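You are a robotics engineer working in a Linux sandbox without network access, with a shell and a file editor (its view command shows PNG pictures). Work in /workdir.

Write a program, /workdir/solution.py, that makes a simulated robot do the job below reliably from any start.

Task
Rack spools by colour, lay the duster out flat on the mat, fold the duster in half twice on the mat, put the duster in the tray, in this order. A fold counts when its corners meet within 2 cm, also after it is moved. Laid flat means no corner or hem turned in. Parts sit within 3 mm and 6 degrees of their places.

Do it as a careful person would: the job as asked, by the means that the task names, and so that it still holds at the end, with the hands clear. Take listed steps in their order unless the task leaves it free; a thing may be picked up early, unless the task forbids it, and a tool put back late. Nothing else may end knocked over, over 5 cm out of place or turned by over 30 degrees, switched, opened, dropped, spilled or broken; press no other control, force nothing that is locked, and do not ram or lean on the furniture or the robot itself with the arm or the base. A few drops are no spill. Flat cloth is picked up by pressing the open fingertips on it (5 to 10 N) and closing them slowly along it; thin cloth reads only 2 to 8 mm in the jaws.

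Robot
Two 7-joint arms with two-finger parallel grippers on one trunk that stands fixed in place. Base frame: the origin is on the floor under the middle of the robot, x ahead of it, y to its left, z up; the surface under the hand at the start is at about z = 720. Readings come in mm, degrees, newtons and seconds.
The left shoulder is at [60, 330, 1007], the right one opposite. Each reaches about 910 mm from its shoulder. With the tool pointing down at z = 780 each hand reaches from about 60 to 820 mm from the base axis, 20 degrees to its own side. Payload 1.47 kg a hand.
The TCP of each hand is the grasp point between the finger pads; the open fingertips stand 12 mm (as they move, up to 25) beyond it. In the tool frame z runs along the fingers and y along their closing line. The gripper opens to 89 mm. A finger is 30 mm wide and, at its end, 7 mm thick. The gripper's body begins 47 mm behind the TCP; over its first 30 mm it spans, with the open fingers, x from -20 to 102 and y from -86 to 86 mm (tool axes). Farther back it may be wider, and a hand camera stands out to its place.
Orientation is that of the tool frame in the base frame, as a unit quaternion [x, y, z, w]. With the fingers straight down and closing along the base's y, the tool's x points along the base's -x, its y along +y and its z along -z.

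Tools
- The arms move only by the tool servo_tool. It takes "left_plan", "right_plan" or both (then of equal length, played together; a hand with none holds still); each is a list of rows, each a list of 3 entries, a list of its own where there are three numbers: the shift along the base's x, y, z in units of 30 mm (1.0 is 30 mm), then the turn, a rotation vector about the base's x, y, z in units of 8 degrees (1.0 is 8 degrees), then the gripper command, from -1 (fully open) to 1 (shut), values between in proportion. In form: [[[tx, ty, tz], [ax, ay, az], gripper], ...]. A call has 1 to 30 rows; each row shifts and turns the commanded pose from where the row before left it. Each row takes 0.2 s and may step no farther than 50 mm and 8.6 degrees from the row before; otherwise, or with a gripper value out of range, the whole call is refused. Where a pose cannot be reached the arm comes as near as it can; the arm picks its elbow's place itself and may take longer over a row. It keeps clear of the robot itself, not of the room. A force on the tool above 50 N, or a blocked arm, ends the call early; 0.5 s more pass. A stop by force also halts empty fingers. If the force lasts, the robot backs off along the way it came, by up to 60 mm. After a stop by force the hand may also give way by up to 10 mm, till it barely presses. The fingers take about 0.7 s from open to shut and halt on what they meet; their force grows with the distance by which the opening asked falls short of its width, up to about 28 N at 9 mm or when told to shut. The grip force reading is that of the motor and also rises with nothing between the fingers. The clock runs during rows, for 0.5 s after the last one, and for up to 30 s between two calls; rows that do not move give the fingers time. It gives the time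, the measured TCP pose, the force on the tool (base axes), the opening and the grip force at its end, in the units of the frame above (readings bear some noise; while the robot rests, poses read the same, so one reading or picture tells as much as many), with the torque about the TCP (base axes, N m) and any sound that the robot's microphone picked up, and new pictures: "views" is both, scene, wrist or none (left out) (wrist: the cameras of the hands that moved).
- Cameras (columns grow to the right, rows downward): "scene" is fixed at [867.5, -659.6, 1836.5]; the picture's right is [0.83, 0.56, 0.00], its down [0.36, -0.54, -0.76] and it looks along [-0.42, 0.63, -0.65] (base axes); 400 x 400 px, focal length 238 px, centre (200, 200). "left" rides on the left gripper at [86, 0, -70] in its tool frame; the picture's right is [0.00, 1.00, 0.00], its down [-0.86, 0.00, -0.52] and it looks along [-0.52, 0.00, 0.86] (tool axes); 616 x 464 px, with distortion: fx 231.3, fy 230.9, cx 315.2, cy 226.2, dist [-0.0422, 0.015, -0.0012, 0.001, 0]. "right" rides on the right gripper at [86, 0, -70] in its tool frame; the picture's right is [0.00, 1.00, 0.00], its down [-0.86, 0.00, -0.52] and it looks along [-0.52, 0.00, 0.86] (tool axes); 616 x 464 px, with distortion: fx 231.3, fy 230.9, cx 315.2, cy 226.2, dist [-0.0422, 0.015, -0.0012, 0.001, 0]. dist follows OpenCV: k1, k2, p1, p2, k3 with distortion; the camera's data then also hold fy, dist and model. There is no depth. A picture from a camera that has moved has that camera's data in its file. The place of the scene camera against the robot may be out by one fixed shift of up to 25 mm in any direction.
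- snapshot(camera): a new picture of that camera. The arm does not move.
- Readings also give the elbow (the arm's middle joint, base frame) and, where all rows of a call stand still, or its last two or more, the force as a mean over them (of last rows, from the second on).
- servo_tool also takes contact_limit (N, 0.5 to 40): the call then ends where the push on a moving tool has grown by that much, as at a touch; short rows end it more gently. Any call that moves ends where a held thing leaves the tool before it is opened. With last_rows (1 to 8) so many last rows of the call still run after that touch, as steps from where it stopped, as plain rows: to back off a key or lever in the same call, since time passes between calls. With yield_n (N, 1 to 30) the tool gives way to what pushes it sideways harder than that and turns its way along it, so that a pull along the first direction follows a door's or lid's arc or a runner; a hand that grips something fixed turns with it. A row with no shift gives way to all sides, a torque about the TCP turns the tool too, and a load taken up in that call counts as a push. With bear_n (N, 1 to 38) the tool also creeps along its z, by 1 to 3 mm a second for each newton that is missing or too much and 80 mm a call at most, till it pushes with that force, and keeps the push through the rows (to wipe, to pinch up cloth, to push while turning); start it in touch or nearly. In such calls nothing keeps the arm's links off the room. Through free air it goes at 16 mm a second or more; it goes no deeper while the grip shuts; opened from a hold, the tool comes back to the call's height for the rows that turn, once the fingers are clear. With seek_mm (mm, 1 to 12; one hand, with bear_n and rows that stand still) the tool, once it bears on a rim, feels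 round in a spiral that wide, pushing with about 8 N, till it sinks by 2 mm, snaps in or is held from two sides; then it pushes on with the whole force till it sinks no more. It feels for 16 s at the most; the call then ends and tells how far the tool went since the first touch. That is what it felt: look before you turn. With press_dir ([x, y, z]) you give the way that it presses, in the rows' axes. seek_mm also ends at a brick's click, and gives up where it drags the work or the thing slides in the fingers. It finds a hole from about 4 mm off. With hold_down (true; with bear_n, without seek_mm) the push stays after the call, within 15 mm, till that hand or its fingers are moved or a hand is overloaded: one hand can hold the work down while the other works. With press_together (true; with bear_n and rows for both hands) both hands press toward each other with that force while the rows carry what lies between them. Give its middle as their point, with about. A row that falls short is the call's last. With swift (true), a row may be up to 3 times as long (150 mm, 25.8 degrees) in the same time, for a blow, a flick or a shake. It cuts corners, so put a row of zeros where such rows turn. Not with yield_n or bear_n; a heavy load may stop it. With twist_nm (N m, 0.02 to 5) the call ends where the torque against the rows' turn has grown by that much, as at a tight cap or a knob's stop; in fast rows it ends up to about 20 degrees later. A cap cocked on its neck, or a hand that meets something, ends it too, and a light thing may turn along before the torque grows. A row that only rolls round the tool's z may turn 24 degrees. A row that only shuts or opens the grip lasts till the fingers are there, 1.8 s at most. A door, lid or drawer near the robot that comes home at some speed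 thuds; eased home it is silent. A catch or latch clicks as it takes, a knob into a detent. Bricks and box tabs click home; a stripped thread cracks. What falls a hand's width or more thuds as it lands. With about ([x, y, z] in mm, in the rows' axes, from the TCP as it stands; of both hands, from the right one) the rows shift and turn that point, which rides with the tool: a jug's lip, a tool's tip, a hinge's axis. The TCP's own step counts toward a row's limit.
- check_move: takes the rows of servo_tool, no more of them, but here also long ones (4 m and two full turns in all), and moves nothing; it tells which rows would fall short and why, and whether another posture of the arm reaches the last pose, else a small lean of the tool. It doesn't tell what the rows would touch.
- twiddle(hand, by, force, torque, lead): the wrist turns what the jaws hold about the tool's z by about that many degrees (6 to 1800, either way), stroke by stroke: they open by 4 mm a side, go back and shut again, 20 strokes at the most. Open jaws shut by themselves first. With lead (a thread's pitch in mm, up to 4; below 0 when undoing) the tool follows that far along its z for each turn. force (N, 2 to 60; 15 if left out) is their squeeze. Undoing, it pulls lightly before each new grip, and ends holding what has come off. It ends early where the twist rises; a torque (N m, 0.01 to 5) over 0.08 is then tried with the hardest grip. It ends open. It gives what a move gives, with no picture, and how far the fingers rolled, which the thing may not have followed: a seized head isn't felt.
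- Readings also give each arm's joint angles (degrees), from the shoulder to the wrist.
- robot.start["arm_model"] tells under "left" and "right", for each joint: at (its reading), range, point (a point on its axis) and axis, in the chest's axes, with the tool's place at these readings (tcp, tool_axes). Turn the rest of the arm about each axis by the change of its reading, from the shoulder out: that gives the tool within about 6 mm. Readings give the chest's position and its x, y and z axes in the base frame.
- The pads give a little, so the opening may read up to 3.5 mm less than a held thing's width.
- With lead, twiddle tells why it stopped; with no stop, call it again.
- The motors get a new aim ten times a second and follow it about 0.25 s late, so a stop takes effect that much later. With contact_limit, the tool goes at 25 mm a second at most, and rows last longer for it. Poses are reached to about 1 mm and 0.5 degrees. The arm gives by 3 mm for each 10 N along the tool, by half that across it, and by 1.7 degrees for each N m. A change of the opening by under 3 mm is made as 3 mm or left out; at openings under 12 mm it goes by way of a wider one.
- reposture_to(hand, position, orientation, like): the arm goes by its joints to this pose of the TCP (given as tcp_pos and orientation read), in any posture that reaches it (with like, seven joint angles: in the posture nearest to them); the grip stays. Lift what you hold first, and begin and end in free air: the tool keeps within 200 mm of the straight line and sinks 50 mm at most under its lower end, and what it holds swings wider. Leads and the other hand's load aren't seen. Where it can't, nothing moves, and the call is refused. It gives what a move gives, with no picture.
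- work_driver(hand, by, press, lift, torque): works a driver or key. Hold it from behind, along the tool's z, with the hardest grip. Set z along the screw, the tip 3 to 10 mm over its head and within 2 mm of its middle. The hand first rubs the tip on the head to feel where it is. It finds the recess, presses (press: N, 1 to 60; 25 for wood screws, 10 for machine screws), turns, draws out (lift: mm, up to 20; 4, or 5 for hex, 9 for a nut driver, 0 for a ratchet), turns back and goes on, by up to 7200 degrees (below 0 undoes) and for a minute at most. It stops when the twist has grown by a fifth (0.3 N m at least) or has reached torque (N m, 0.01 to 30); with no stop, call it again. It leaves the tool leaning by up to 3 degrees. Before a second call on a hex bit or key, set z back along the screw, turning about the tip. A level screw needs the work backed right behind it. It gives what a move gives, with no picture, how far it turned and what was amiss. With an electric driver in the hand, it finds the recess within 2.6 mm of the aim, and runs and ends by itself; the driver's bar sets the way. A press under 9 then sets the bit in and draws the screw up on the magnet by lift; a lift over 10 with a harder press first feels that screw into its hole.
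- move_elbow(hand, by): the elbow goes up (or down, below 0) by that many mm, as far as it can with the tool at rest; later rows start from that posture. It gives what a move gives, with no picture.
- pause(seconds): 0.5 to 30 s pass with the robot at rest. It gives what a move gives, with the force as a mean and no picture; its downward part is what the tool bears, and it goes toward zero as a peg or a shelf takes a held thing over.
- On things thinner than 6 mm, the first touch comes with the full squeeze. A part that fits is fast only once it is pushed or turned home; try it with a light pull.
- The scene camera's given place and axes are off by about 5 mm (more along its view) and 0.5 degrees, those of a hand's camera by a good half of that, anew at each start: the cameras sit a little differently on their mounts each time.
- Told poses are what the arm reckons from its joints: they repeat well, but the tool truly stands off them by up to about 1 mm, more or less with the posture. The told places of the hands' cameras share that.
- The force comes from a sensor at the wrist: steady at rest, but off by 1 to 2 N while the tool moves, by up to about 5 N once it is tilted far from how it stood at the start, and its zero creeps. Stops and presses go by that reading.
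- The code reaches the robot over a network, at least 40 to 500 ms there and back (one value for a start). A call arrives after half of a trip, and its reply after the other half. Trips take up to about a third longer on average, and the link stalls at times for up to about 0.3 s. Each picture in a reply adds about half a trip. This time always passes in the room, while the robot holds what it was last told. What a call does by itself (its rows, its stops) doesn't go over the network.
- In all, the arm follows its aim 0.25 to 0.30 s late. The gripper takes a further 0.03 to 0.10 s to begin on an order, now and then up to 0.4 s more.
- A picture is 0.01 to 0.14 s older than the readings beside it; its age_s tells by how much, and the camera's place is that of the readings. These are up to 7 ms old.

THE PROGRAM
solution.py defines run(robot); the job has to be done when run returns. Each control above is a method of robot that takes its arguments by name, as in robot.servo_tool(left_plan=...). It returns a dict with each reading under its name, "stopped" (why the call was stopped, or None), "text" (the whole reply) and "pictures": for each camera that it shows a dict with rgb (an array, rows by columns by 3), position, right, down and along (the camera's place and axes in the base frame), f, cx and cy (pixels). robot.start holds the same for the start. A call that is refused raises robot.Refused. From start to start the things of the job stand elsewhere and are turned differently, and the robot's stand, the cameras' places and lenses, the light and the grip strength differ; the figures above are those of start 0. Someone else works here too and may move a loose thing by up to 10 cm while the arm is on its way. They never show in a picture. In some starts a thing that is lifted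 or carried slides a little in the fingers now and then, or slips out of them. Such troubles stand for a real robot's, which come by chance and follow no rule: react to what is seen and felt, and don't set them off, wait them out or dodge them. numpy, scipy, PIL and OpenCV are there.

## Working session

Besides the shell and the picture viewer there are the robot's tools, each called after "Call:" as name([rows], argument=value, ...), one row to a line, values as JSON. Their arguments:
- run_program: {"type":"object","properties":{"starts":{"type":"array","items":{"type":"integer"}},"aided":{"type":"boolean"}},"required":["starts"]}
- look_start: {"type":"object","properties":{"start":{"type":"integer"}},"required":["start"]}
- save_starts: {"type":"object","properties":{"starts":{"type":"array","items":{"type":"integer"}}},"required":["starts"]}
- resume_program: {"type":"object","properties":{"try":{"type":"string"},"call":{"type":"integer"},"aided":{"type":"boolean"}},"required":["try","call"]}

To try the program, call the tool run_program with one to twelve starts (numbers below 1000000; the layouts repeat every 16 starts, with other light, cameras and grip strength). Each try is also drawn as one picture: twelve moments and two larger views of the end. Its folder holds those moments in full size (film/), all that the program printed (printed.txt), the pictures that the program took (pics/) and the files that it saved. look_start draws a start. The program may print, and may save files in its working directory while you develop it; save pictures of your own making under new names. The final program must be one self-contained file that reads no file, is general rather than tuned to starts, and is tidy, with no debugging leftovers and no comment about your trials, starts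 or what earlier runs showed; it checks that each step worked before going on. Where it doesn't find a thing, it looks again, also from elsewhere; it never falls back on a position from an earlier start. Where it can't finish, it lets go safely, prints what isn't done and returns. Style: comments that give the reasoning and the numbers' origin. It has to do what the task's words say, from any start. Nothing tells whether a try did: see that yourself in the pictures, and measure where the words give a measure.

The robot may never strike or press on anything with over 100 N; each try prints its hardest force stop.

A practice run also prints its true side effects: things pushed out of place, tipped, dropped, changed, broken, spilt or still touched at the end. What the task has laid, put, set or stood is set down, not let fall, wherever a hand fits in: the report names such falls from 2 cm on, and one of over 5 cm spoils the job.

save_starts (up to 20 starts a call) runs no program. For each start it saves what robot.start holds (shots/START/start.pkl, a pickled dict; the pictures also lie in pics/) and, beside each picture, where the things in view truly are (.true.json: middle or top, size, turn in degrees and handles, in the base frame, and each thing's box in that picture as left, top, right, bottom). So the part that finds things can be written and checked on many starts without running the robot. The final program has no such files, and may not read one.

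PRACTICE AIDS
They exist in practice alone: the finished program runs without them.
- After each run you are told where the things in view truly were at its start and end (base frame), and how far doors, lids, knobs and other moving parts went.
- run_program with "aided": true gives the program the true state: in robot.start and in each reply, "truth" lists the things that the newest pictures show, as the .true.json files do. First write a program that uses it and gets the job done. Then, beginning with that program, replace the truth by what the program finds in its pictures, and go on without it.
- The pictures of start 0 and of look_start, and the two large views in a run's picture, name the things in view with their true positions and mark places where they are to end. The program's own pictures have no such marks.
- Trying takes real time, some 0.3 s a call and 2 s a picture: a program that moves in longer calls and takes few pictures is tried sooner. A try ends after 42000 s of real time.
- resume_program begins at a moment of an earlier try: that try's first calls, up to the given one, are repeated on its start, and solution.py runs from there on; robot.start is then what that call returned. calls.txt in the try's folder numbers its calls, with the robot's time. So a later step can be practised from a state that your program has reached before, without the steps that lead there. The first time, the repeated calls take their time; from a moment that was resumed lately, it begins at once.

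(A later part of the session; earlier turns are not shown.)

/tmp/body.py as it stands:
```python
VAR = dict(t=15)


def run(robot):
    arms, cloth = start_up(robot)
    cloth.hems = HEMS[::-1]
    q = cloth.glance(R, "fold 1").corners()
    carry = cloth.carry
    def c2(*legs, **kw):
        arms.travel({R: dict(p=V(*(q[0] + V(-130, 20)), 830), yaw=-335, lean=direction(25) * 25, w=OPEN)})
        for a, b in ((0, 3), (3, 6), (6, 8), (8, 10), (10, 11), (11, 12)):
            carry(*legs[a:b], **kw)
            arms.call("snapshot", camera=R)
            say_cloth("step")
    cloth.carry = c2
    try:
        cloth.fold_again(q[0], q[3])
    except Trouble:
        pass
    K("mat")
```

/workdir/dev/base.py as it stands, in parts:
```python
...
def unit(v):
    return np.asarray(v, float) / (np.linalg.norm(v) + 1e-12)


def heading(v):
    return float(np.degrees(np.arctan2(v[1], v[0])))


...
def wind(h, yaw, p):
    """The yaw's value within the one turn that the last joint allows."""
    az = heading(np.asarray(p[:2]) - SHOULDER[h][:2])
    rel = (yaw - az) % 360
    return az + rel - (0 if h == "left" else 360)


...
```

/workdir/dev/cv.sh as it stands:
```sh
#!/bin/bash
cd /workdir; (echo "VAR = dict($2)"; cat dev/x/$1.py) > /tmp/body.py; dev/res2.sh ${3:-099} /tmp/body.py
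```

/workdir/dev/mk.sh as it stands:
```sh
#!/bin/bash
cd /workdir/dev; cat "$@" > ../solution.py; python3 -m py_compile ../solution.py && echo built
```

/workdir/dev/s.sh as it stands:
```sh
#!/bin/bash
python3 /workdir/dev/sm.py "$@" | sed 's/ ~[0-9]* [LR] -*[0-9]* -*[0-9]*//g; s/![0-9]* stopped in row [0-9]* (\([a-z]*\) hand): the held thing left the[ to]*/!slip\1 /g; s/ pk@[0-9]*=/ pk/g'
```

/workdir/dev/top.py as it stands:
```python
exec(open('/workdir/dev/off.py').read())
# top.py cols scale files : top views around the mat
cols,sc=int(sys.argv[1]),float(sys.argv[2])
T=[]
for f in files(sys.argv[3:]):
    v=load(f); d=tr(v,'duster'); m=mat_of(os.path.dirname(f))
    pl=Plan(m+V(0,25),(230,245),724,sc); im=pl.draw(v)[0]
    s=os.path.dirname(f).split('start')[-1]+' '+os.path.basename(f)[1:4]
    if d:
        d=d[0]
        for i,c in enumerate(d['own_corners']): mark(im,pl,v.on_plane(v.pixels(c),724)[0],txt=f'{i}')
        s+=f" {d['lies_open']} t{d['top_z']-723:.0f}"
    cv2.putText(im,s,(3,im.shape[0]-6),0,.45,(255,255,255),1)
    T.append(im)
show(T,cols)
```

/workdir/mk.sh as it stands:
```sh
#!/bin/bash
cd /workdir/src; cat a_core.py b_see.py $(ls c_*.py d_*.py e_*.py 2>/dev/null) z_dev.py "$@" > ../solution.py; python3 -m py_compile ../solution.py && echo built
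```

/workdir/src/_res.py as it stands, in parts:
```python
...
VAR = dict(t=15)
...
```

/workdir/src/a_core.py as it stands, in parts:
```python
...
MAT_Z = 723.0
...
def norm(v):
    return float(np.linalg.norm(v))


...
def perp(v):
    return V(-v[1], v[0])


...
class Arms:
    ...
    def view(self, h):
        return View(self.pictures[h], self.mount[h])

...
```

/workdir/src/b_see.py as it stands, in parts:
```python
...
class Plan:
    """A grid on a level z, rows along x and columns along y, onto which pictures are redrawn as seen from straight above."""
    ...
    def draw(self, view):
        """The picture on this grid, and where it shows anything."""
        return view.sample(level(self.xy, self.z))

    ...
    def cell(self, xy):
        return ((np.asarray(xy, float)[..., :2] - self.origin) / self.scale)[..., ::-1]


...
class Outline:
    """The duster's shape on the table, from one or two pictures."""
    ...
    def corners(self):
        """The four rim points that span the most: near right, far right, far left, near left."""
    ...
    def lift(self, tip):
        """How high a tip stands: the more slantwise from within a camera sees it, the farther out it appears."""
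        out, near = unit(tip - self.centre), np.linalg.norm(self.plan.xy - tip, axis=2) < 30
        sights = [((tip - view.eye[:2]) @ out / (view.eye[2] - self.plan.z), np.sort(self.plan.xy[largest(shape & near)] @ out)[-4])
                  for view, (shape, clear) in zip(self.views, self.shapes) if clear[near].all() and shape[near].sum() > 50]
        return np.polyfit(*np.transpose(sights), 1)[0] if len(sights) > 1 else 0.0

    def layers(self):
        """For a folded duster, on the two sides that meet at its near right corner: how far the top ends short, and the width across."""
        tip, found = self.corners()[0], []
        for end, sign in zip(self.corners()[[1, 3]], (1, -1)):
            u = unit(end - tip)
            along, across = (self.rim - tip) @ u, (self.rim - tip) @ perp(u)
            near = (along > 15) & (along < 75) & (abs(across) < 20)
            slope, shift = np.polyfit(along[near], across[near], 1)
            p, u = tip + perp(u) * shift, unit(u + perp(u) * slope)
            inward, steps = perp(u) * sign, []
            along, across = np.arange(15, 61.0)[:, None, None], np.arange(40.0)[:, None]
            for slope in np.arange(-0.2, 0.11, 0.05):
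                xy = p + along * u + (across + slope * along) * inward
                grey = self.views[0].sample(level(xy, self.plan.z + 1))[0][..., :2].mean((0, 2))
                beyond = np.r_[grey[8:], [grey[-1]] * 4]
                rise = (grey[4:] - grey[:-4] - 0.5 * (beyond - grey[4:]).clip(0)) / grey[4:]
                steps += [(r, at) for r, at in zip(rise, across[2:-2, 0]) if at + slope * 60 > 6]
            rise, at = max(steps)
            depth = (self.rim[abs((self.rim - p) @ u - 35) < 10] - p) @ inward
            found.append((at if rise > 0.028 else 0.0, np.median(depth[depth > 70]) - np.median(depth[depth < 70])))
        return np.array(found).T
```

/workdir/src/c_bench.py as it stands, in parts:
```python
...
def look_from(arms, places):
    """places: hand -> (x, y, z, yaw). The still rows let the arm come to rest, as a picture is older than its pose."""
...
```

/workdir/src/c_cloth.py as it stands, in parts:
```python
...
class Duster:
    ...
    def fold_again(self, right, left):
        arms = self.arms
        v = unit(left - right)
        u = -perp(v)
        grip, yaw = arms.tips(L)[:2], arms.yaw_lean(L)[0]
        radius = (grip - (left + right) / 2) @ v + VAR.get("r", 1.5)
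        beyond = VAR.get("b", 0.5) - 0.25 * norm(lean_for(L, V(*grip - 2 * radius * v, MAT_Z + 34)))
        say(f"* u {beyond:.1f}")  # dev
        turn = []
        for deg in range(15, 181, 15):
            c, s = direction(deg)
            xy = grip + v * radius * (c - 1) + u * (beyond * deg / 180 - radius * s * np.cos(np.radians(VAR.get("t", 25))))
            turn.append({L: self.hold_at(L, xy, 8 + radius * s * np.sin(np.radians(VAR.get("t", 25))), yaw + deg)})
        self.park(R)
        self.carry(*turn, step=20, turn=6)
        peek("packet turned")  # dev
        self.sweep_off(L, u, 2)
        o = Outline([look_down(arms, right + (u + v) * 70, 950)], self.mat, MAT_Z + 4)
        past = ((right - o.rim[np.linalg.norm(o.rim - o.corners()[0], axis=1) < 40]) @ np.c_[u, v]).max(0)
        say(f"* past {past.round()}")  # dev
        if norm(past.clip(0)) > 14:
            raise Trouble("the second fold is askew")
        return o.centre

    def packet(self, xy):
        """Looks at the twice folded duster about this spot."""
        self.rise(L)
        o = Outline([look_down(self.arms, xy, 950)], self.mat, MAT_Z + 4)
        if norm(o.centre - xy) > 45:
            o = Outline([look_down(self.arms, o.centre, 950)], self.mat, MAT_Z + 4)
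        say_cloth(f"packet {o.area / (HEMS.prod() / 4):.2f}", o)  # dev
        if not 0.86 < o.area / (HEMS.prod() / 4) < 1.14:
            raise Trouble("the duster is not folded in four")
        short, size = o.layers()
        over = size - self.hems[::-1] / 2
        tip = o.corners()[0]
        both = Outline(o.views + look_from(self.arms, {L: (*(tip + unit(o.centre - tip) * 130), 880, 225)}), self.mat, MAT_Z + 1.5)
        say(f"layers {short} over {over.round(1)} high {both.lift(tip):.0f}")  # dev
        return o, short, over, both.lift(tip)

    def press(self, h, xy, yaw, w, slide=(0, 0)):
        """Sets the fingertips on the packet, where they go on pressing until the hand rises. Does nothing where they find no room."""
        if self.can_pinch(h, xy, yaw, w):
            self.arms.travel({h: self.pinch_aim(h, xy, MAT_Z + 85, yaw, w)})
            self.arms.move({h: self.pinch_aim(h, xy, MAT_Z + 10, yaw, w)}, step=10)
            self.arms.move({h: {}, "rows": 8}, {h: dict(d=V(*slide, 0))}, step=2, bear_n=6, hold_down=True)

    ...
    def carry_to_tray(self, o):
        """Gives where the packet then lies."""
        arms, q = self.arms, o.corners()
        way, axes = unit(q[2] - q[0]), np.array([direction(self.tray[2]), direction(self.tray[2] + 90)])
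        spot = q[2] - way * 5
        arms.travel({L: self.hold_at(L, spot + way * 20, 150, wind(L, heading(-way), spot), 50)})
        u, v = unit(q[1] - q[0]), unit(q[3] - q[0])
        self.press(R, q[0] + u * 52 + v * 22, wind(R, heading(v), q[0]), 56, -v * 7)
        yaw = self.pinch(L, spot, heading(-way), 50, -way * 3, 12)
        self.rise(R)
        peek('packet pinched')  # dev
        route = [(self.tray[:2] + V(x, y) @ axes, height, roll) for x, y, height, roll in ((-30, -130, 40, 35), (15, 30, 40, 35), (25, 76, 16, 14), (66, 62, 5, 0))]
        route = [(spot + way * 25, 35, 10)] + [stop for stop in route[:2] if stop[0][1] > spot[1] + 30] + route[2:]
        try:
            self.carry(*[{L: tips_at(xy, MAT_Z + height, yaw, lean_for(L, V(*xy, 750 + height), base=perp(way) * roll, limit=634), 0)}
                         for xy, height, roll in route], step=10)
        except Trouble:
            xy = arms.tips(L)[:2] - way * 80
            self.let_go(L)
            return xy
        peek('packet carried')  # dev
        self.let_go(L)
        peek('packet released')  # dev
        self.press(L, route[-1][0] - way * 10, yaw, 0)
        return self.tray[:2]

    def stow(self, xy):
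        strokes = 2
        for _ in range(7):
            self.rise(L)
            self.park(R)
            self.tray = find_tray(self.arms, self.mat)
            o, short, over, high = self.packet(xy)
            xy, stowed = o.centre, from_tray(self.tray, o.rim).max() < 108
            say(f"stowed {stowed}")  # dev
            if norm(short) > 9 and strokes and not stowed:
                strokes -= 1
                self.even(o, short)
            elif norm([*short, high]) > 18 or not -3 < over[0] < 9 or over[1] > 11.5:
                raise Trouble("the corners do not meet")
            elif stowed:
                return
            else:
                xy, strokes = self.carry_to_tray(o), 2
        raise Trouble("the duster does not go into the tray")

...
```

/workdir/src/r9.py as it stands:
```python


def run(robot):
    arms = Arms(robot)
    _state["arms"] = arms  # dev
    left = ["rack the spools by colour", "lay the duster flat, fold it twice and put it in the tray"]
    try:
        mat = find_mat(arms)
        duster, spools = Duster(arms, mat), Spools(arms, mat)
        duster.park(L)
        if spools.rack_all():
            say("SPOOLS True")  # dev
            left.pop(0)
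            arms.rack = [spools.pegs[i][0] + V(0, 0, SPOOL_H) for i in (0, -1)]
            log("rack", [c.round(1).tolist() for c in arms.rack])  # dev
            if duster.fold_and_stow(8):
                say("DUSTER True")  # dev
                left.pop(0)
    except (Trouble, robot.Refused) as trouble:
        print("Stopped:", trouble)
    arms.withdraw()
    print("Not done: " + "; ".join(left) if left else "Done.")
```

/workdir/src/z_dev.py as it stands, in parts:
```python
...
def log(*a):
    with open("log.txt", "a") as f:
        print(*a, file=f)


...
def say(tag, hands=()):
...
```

```bash
cd /workdir && python3 - <<'E'
import re
s=open('src/c_cloth.py').read()
s=s.replace('VAR.get("r", 1.5)','1.5').replace('VAR.get("b", 0.5)','0.5').replace('VAR.get("t", 25)','25')
s=s.replace('self.press(R, q[0] + u * 52 + v * 22, wind(R, heading(v), q[0]), 56, -v * 7)','self.press(R, q[0] + u * VAR.get("u", 55) + v * VAR.get("v", 25), wind(R, heading(u) + VAR.get("y", 0), q[0]), 0, -v * 7)')
old=s[s.index('        short, size = o.layers()'):s.index('    def press(')]
new='''        short, size = o.layers()
        over, q = size - self.hems[::-1] / 2, o.corners()
        both = Outline(o.views + look_from(self.arms, {L: (*(q[0] + unit(o.centre - q[0]) * 130), 880, 225)}), self.mat, MAT_Z + 1.5)
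        say(f"layers {short} over {over.round(1)} high {both.lift(q[0]):.0f}")  # dev
        say(f"* bulge {both.bulge(q):.0f} rough {1000 * o.roughness():.0f}")  # dev
        return o, short, (norm([*short, both.lift(q[0])]) < 18 and -3 < over[0] < 9 and over[1] < 11.5
                          and both.bulge(q) < 14 and o.roughness() < 0.018)

'''
s=s.replace(old,new)
s=s.replace('o, short, over, high = self.packet(xy)','o, short, neat = self.packet(xy)').replace('elif norm([*short, high]) > 18 or not -3 < over[0] < 9 or over[1] > 11.5:','elif not neat:')
open('src/c_cloth.py','w').write(s)
b=open('src/b_see.py').read()
b=b.replace('''    def layers(self):''','''    def bulge(self, corners):
        """How high a folded duster's two open sides stand at most, found in the same way. A corner tucked in between the layers raises them."""
        heights = []
        for end, sign in zip(corners[[1, 3]], (-1, 1)):
            u = unit(end - corners[0])
            out = perp(u) * sign
            for xy in corners[0] + np.outer(range(10, 71, 10), u):
                strip = self.plan.cell(xy + np.arange(-20, 30, 0.5)[:, None, None] * out + np.outer(range(-3, 4), u)).astype(np.float32)
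                slants = [(xy - view.eye[:2]) @ out / (view.eye[2] - self.plan.z) for view in self.views]
                reaches = [50 * cv2.remap(shape.astype(np.float32), strip, None, cv2.INTER_LINEAR).mean() for shape, _ in self.shapes]
                heights.append(np.polyfit(slants, reaches, 1)[0])
        return max(heights)

    def roughness(self):
        """The step in brightness, as a share per mm, that 150 mm2 of a folded duster's top exceed. A layer that lies turned back casts such shade."""
        plan = Plan(self.centre, 110, self.plan.z)
        grey = np.log(cv2.GaussianBlur(plan.draw(self.views[0])[0][..., :2].mean(2), (0, 0), 1.5) + 4)
        depth = cv2.remap(self.depth, self.plan.cell(plan.xy).astype(np.float32), None, cv2.INTER_LINEAR)
        top = (depth > 22) & (np.linalg.norm(plan.xy - self.corners()[0], axis=2) < 125)
        return np.sort(np.hypot(*np.gradient(grey))[top])[-150]

    def layers(self):''')
open('src/b_see.py','w').write(b)
E
grep -h TROUBLE runs/15[12]_start*/log.txt | sed -E 's/.*TROUBLE //; s/ \|.*//' | sort | uniq -c | sort -rn; grep -c "DUSTER True" runs/15[12]_start*/log.txt | grep -c ":1"; dev/s.sh 152 157 162 152| sed -E 's/=[0-9.]+\/f/:/g'; dev/cv.sh c5 "u=55" 138
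```

```text
      6 the duster does not come flat
      5 a hand has no room for its move
      3 the second fold is askew
      2 the duster slipped
      1 the hand can't get at the duster
      1 the duster stays bunched
      1 the corners do not meet
      1 stopped in row 22 (left hand): the held thing left the tool; the commanded pose is now the measured one
      1 out of reach
19
== 157:
  @10 .29 g2.0 len366 g2.0 span397 tri@42 adv25 adv42 g2.0 @79:24 p02un @87:15 p13 @95:16 pbend2 @101:16 proll2 @109:36 p02un @118:26 psweep2 @126:19 p02un @134:18 p13 @142:19 p02un @150:17 X(duster does not come flat)
  @161 1.0 * relay g2.0 g4.4 @187:25 p02un @195:24 p02un @203:23 psweep2 @212:39 p02un @220:24 proll2 @228:33 p02un @236:15 proll2 @244:24 p02un @253:16 X(duster does not come flat)
  @264 .97 g0.0 g1.5 g2.4 len347 g10.0 span383 tri@307 adv49 g0.0 g2.4 @341:15 p02un @349:16 pbend1 @357:21 psweep1 @365:15 p1un3 @373:13 pbend1 @379:12 proll1 @387:36 p1un3 @395:35 psweep1 @403:15 p1un3 @411:14 X(duster does not come flat)
  @423 .99 * relay g4.8 g1.5 g2.0 @454:21 p02un @462:24 p13 @470:29 p02un @478:31 p13 @486:32 p02un @494:30 p13 @502:30 p13 @510:28 p13 @519:29 p13 @527:28 X(duster does not come flat) DUSTER False
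== 162:
  @10 .28 g2.4 len375 g2.0 span396 tri@42 adv42 g2.4 @71:26 p02un @79:14 pbend3 @87:10 pbend3 @93:5 pbend0 @101:6 p03 @109:5 FLAT g2.0/2.4 F1@117 F1@119(301x140) * u -3.5 pk29 * past [ 0. 21.] X(second fold is askew)
  @136 .27 g2.8 len329 g0.0 g2.0 !slipleft X(stopped in row 22 (left hand): h)
  @174 .25 g2.8 len229 g2.8 len279 g2.4 span323 span333 len284 g2.8 len360 g2.8 span395 tri@259 adv33 g2.4 @288:29 p02un @296:27 p03 @304:17 psweep2 @312:13 p02un @320:12 p13 @328:11 psweep2 @336:11 p02un @344:11 p13 @352:12 p13 @360:8 FLAT g2.8/2.4 F1@368 F1@371(300x139) * u -3.5 pk16 * past [8. 4.] pk16 [0 0][2.4 4.5] high 8 g3.2 pk14 pk18 pk17 pk17 [0 0][4.9 -0.4] high 10 DUSTER True
== 152:
  @10 .29 g1.9 len272 g2.4 len261 g2.9 span363 span377 len283 g12.0 len325 g2.4 span340 span356 len327 g2.9 span347 span358 len331 g1.9 len303 g6.8 span313 span321 len320 g3.6 span333 span344 X(duster stays bunched)
  @181 .21 g2.4 len349 g3.1 span394 tri@213 adv30 adv47 g1.9 @250:33 p02un @258:22 p13 @266:18 psweep0 @274:19 p0un2un @282:16 psweep0 @290:19 p0un2un @298:13 proll0 @306:26 p0un2un @314:7 p0un3 @322:4 FLAT g2.4/2.4 F1@330 F1@332(302x142) * u 0.5 pk13 * past [4. 5.] pk13 [10 0][-0.7 0.3] high 3 pk9 [0 0][0.5 -0.8] high -1 g3.1 pk9 pk5 pk5 pk6 [0 0][1.3 0.4] high -3 DUSTER True
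built
```

Call:
resume_program(try="138_start133", call=109, aided=true)

```text
start 133: the program ran to its end; ended at 341 s after 30 calls; force stops 0; side effects: none; picture: runs/157_start133/film.png
truly, at the start (base frame, mm): spool middle [522.0, -315.0, 746.0], turned -111.0 degrees; spool middle [424.0, -279.0, 746.0], turned -122.0 degrees; spool middle [685.0, -358.0, 746.0], turned -49.0 degrees; spool middle [543.0, -240.0, 746.0], turned 153.0 degrees; spool middle [435.0, -370.0, 746.0], turned -135.0 degrees; spool middle [701.0, -268.0, 746.0], turned 61.0 degrees; duster middle [481.0, 428.0, 734.0], its own corners [[506.0, 545.0, 721.0], [475.0, 458.0, 720.0], [448.0, 404.0, 741.0], [557.0, 490.0, 721.0]], 31% lying open; mat top [600.0, 75.0, 723.0], turned -90.0 degrees; duster tray top [730.0, 400.0, 724.0], turned -90.0 degrees; blue shorts middle [604.0, -698.0, 740.0], its own corners (two of the hem, then the upper outer ends) [[666.0, -774.0, 751.0], [566.0, -705.0, 721.0], [669.0, -686.0, 722.0], [642.0, -793.0, 730.0]], the middle of its top edge [714.0, -754.0, 723.0], 25% lying open
truly, at the end (base frame, mm): spool middle [522.0, -315.0, 746.0], turned -111.0 degrees; spool middle [424.0, -279.0, 746.0], turned -122.0 degrees; spool middle [685.0, -358.0, 746.0], turned -49.0 degrees; spool middle [543.0, -240.0, 746.0], turned 153.0 degrees; spool middle [435.0, -370.0, 746.0], turned -135.0 degrees; spool middle [701.0, -268.0, 746.0], turned 61.0 degrees; duster middle [731.0, 399.0, 729.0], its own corners [[663.0, 333.0, 727.0], [658.0, 335.0, 727.0], [658.0, 331.0, 726.0], [665.0, 342.0, 735.0]], 24% lying open; mat top [600.0, 75.0, 723.0], turned -90.0 degrees; duster tray top [729.0, 401.0, 724.0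], turned -90.0 degrees; tray middle [729.0, 401.0, 731.0], turned -90.0 degrees; mug middle [915.0, 692.0, 767.0], turned -50.0 degrees; spool rack middle [605.0, -155.0, 749.0], turned -90.0 degrees
```

Call:
resume_program(try="138_start137", call=118, aided=true)

```text
start 137: the program ran to its end; ended at 382 s after 30 calls; force stops 0; side effects: none; picture: runs/158_start137/film.png
truly, at the start (base frame, mm): spool middle [570.0, -417.0, 746.0], turned -19.0 degrees; spool middle [474.0, -346.0, 746.0], turned -55.0 degrees; spool middle [717.0, -467.0, 746.0], turned -45.0 degrees; spool middle [600.0, -326.0, 746.0], turned -2.0 degrees; spool middle [454.0, -445.0, 746.0], turned 10.0 degrees; spool middle [667.0, -346.0, 746.0], turned 19.0 degrees; duster middle [468.0, 258.0, 735.0], its own corners [[476.0, 380.0, 721.0], [443.0, 270.0, 721.0], [436.0, 210.0, 731.0], [517.0, 299.0, 721.0]], 33% lying open; mat top [600.0, -25.0, 723.0], turned -90.0 degrees; duster tray top [730.0, 300.0, 724.0], turned -90.0 degrees; tray middle [730.0, 300.0, 731.0], turned -90.0 degrees; blue shorts middle [604.0, -798.0, 740.0], its own corners (two of the hem, then the upper outer ends) [[666.0, -874.0, 751.0], [566.0, -805.0, 721.0], [669.0, -786.0, 722.0], [642.0, -893.0, 730.0]], the middle of its top edge [714.0, -854.0, 723.0], 25% lying open
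truly, at the end (base frame, mm): spool middle [570.0, -417.0, 746.0], turned -19.0 degrees; spool middle [474.0, -346.0, 746.0], turned -55.0 degrees; spool middle [717.0, -467.0, 746.0], turned -45.0 degrees; spool middle [600.0, -326.0, 746.0], turned -2.0 degrees; spool middle [454.0, -445.0, 746.0], turned 10.0 degrees; spool middle [667.0, -346.0, 746.0], turned 19.0 degrees; duster middle [732.0, 284.0, 727.0], its own corners [[679.0, 204.0, 728.0], [677.0, 205.0, 725.0], [674.0, 207.0, 725.0], [679.0, 208.0, 729.0]], 26% lying open; mat top [600.0, -25.0, 723.0], turned -90.0 degrees; duster tray top [729.0, 301.0, 724.0], turned -90.0 degrees; tray middle [729.0, 301.0, 731.0], turned -90.0 degrees; spool rack middle [605.0, -255.0, 749.0], turned -90.0 degrees; mug middle [915.0, 592.0, 767.0], turned -50.0 degrees
```

```bash
cd /workdir; cut -c1-200 runs/157_start133/log.txt; cut -c1-200 runs/158_start137/log.txt; grep -E "LOOK smooth|sides|pair" runs/152_start157/log.txt | head -36 | cut -c1-170
```

```text
calibration [1.45, 4.07, -2.66, 0.25, -0.27, -0.16, -0.88, -1.52, 0.08, 0.06, 0.22, -0.05, 600.41, 74.44, 0.0, 179.86]
[2 t=281] tray [729.9 399.4   0. ]
[3 t=283] packet 1.03 area 20.5 open 0.27 top 738 [[512,-47,725],[509,-42,725],[509,-43,724],[512,-41,734]]
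[4 t=286] layers [2. 0.] over [3.2 1.3] high 6
[4 t=286] * bulge 5 rough 8
[5 t=286] * mat 11 top15 [[3,-4,1],[0,1,1],[0,0,0],[3,2,10]]
[14 t=309] pinch w50 | l [639, 97, 748] y229 l0,-0 F[-0.9, -0.5, 7.1] g2.8
[16 t=311] packet pinched open 0.24 top 744 [[512,-46,725],[509,-40,725],[508,-41,724],[514,-40,732]]
[19 t=322] packet carried open 0.22 top 752 [[664,331,727],[659,333,727],[659,329,726],[665,341,736]]
[22 t=326] packet released open 0.23 top 752 [[662,332,727],[657,334,727],[657,329,726],[664,341,735]]
[28 t=334] * tray 16 top29 [[5,2,1],[0,4,1],[0,0,0],[7,11,9]]
[29 t=338] packet 0.99 area 19.6 open 0.24 top 752 [[663,333,727],[658,335,727],[658,331,726],[665,342,735]]
[30 t=341] layers [10.  4.] over [-8.5  4.2] high 0
[30 t=341] * bulge 4 rough 8
calibration [-0.99, 1.18, 4.45, 0.31, 0.12, 0.14, 1.34, 3.38, 2.69, 0.23, -0.07, -0.11, 601.71, -23.95, 0.01, 180.0]
[2 t=316] tray [731.2 301.1   0. ]
[3 t=318] packet 1.04 area 20.6 open 0.26 top 735 [[511,-145,726],[513,-143,724],[510,-142,724],[511,-141,727]]
[4 t=322] layers [2. 0.] over [3.8 0.5] high 1
[4 t=322] * bulge 7 rough 8
[5 t=322] * mat 4 top12 [[-2,-2,2],[0,0,0],[-3,1,0],[-2,2,3]]
[14 t=347] pinch w50 | l [642, 2, 748] y228 l0,-0 F[-1.3, 1.2, 6.6] g2.4
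[16 t=349] packet pinched open 0.26 top 748 [[512,-147,726],[513,-144,724],[510,-142,724],[512,-144,727]]
[19 t=361] packet carried open 0.26 top 749 [[680,202,728],[677,204,725],[675,206,725],[680,206,729]]
[22 t=365] packet released open 0.26 top 744 [[679,203,728],[677,205,725],[674,206,725],[679,207,729]]
[28 t=375] * tray 7 top19 [[2,-1,3],[0,0,0],[-3,2,0],[2,3,4]]
[29 t=378] packet 1.05 area 20.8 open 0.26 top 742 [[679,204,728],[677,205,725],[674,207,725],[679,208,729]]
[30 t=382] layers [2. 2.] over [3.8 3.4] high 0
[30 t=382] * bulge 7 rough 8
[79 t=205] LOOK smooth 0 area 73.3 open 0.92 top 743 [[432,251,727],[437,-45,725],[704,-39,727],[656,220,724]]
[79 t=205] sides [271. 270. 266. 293.] dent [ 3. 24. 12.  6.] gaps [ 9.  3. 25.  5.] lifts [-0.  3. -1.  2.] angles [121.  98. 118. 104.] skew -10 off [-8. -8.] fault 23.
[79 t=205] pair 02un
[87 t=223] LOOK smooth 1 area 77.4 open 0.96 top 738 [[438,245,727],[427,-51,724],[704,-47,724],[677,236,724]]
[87 t=223] sides [277. 287. 262. 293.] dent [ 2. 15.  2.  1.] gaps [5. 0. 9. 1.] lifts [-1. -1. -0.  2.] angles [124. 101. 109. 100.] skew 15 off [-14.  -4.] fault 14.8
[87 t=223] pair 13
[95 t=241] LOOK smooth 2 area 78.9 open 0.99 top 738 [[428,247,726],[429,-50,724],[706,-51,724],[675,236,724]]
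[95 t=241] sides [275. 292. 268. 293.] dent [ 2. 17.  2.  1.] gaps [ 3.  1. 12.  1.] lifts [-1.  0.  9.  2.] angles [127. 104. 109. 101.] skew -3 off [-14.  -5.] fault 16
[95 t=241] pair bend2
[101 t=256] LOOK smooth 3 area 78.8 open 0.99 top 739 [[429,247,727],[429,-50,724],[706,-51,724],[672,234,724]]
[101 t=256] sides [275. 292. 268. 293.] dent [ 2. 16.  2.  1.] gaps [ 3.  1. 14.  1.] lifts [-1.  0. -1.  1.] angles [128. 102. 120.  98.] skew -3 off [-14.  -5.] fault 1
[101 t=256] pair roll2
[109 t=272] LOOK smooth 4 area 76.0 open 0.95 top 742 [[429,247,727],[429,-50,724],[706,-49,724],[659,212,724]]
[109 t=272] sides [276. 288. 266. 293.] dent [ 2. 37. 25.  1.] gaps [ 3.  0. 37.  1.] lifts [-1.  0. -1.  2.] angles [127.  99. 102. 102.] skew -4 off [-10.  -2.] fault 3
[109 t=272] pair 02un
[118 t=293] LOOK smooth 5 area 78.3 open 0.98 top 738 [[425,241,727],[422,-56,724],[700,-54,724],[664,219,725]]
[118 t=293] sides [276. 290. 268. 295.] dent [ 1. 26. 11.  1.] gaps [ 3.  0. 24.  1.] lifts [-1. -1.  0.  2.] angles [123. 102. 124. 103.] skew 6 off [-7.  1.] fault 25.9
[118 t=293] pair sweep2
[126 t=309] LOOK smooth 6 area 78.2 open 0.98 top 739 [[435,249,727],[424,-48,724],[701,-53,724],[673,227,726]]
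[126 t=309] sides [274. 293. 264. 294.] dent [ 1. 19.  3.  1.] gaps [ 3.  1. 17.  1.] lifts [-2. -0. -1.  1.] angles [126. 107. 124. 100.] skew 3 off [-12.  -4.] fault 19
[126 t=309] pair 02un
[134 t=326] LOOK smooth 7 area 78.8 open 1.0 top 739 [[434,246,727],[420,-51,724],[697,-57,724],[674,230,724]]
[134 t=326] sides [277. 290. 266. 296.] dent [ 1. 18.  3.  1.] gaps [ 4.  0. 12.  1.] lifts [-1. -0. -0.  2.] angles [128. 102. 115. 107.] skew 6 off [-10.  -1.] fault 18
[134 t=326] pair 13
[142 t=342] LOOK smooth 8 area 79.2 open 1.0 top 740 [[429,247,726],[420,-51,724],[697,-59,724],[671,229,726]]
[142 t=342] sides [275. 292. 269. 294.] dent [ 1. 19.  1.  2.] gaps [ 3.  0. 14.  1.] lifts [-2.  1.  6.  1.] angles [131. 107. 116.  99.] skew 1 off [-10.  -1.] fault 18
[142 t=342] pair 02un
[150 t=359] LOOK smooth 9 area 79.3 open 1.0 top 739 [[429,245,727],[418,-52,724],[695,-59,724],[673,231,726]]
[150 t=359] sides [276. 292. 268. 295.] dent [ 1. 17.  2.  1.] gaps [ 3.  0. 12.  1.] lifts [-1.  1.  7.  2.] angles [126. 102. 107. 104.] skew 6 off [-8. -0.] fault 16.8
[187 t=442] LOOK smooth 0 area 76.6 open 0.96 top 738 [[436,259,727],[438,-39,724],[704,-38,728],[670,227,724]]
[187 t=442] sides [275. 281. 269. 293.] dent [ 3. 19. 12.  5.] gaps [ 8.  3. 27.  5.] lifts [-1.  4. 14.  1.] angles [121. 110. 134.  98.] skew -13 off [-15. -15.] fault 
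[187 t=442] pair 02un
[195 t=461] LOOK smooth 1 area 80.2 open 0.99 top 738 [[430,252,728],[425,-46,724],[699,-47,729],[666,231,725]]
[195 t=461] sides [277. 296. 271. 296.] dent [ 2. 22. 10.  1.] gaps [ 4.  4. 26.  0.] lifts [-1.  4.  7.  2.] angles [128. 109. 117. 104.] skew 1 off [-12.  -8.] fault 24
[195 t=461] pair 02un
[203 t=478] LOOK smooth 2 area 80.3 open 0.99 top 738 [[428,250,728],[422,-49,724],[696,-50,729],[665,227,726]]
```

```bash
cd /workdir && python3 - <<'E'
s=open('src/c_cloth.py').read()
s=s.replace('q[0]), 0, -v * 7)','q[0]), VAR.get("w", 0), -v * 7)')
open('src/c_cloth.py','w').write(s)
E
dev/cv.sh c5 "u=66,v=26,w=56,y=90" 138; python3 dev/top.py 4 1.25 157s133:3l,29l 152s157:95l,150l
```

```text
built
```

Call:
resume_program(try="138_start133", call=109, aided=true)

```text
start 133: the program ran to its end; ended at 348 s after 30 calls; force stops 0; side effects: none; picture: runs/159_start133/film.png
truly, at the start (base frame, mm): spool middle [522.0, -315.0, 746.0], turned -111.0 degrees; spool middle [424.0, -279.0, 746.0], turned -122.0 degrees; spool middle [685.0, -358.0, 746.0], turned -49.0 degrees; spool middle [543.0, -240.0, 746.0], turned 153.0 degrees; spool middle [435.0, -370.0, 746.0], turned -135.0 degrees; spool middle [701.0, -268.0, 746.0], turned 61.0 degrees; duster middle [481.0, 428.0, 734.0], its own corners [[506.0, 545.0, 721.0], [475.0, 458.0, 720.0], [448.0, 404.0, 741.0], [557.0, 490.0, 721.0]], 31% lying open; mat top [600.0, 75.0, 723.0], turned -90.0 degrees; duster tray top [730.0, 400.0, 724.0], turned -90.0 degrees; blue shorts middle [604.0, -698.0, 740.0], its own corners (two of the hem, then the upper outer ends) [[666.0, -774.0, 751.0], [566.0, -705.0, 721.0], [669.0, -686.0, 722.0],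 [642.0, -793.0, 730.0]], the middle of its top edge [714.0, -754.0, 723.0], 25% lying open
truly, at the end (base frame, mm): spool middle [522.0, -315.0, 746.0], turned -111.0 degrees; spool middle [424.0, -279.0, 746.0], turned -122.0 degrees; spool middle [685.0, -358.0, 746.0], turned -49.0 degrees; spool middle [543.0, -240.0, 746.0], turned 153.0 degrees; spool middle [435.0, -370.0, 746.0], turned -135.0 degrees; spool middle [701.0, -268.0, 746.0], turned 61.0 degrees; duster middle [733.0, 384.0, 727.0], its own corners [[684.0, 301.0, 726.0], [679.0, 307.0, 726.0], [678.0, 307.0, 725.0], [685.0, 304.0, 734.0]], 27% lying open; mat top [600.0, 75.0, 723.0], turned -90.0 degrees; duster tray top [728.0, 402.0, 724.0], turned -89.0 degrees; tray middle [728.0, 402.0, 731.0], turned -89.0 degrees; spool rack middle [605.0, -155.0, 749.0], turned -90.0 degrees; mug middle [915.0, 692.0, 767.0], turned -50.0 degrees
```

```bash
cd /workdir && tail -8 runs/159_start133/log.txt | cut -c1-200
```

```text
   ~ room 15 right 2 2 [579.0, -19.0, 750.0, -266.0, 1.0, -10.0, 56.0]
[16 t=317] packet pinched open 0.25 top 744 [[513,-50,724],[510,-43,725],[510,-44,724],[515,-48,733]]
[19 t=328] packet carried open 0.26 top 748 [[686,299,725],[679,305,726],[678,305,725],[687,302,733]]
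[22 t=332] packet released open 0.26 top 744 [[685,300,726],[679,306,726],[678,306,725],[686,303,734]]
[28 t=342] * tray 12 top18 [[6,-6,1],[1,0,1],[0,0,0],[7,-3,9]]
[29 t=345] packet 1.06 area 21.1 open 0.27 top 741 [[684,301,726],[679,307,726],[678,307,725],[685,304,734]]
[30 t=348] layers [0. 2.] over [5.9 3.7] high 9
[30 t=348] * bulge 10 rough 8
```

View /workdir/dev/v/a.png

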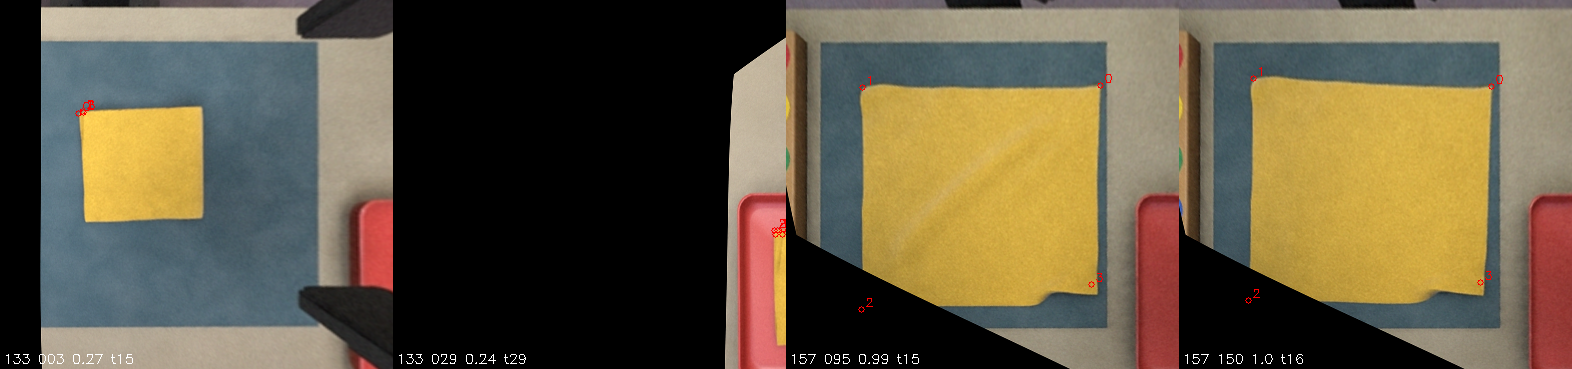

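```bash
cd /workdir && python3 - <<'E'
s=open('src/c_cloth.py').read()
a=s.index('        self.press(R, q[0] + u * VAR'); b=s.index('\n',a)
s=s[:a]+'        self.press(R, q[0] + u * 66 + v * 30, wind(R, heading(v), q[0]), 56, -v * 7)'+s[b:]
assert 'VAR' not in s
open('src/c_cloth.py','w').write(s)
E
cp src/c_cloth.py dev/c_cloth_160.py; sed -i 's/fold_and_stow(8)/fold_and_stow(6)/' src/r9.py; ./mk.sh r9.py
```

```text
built
```

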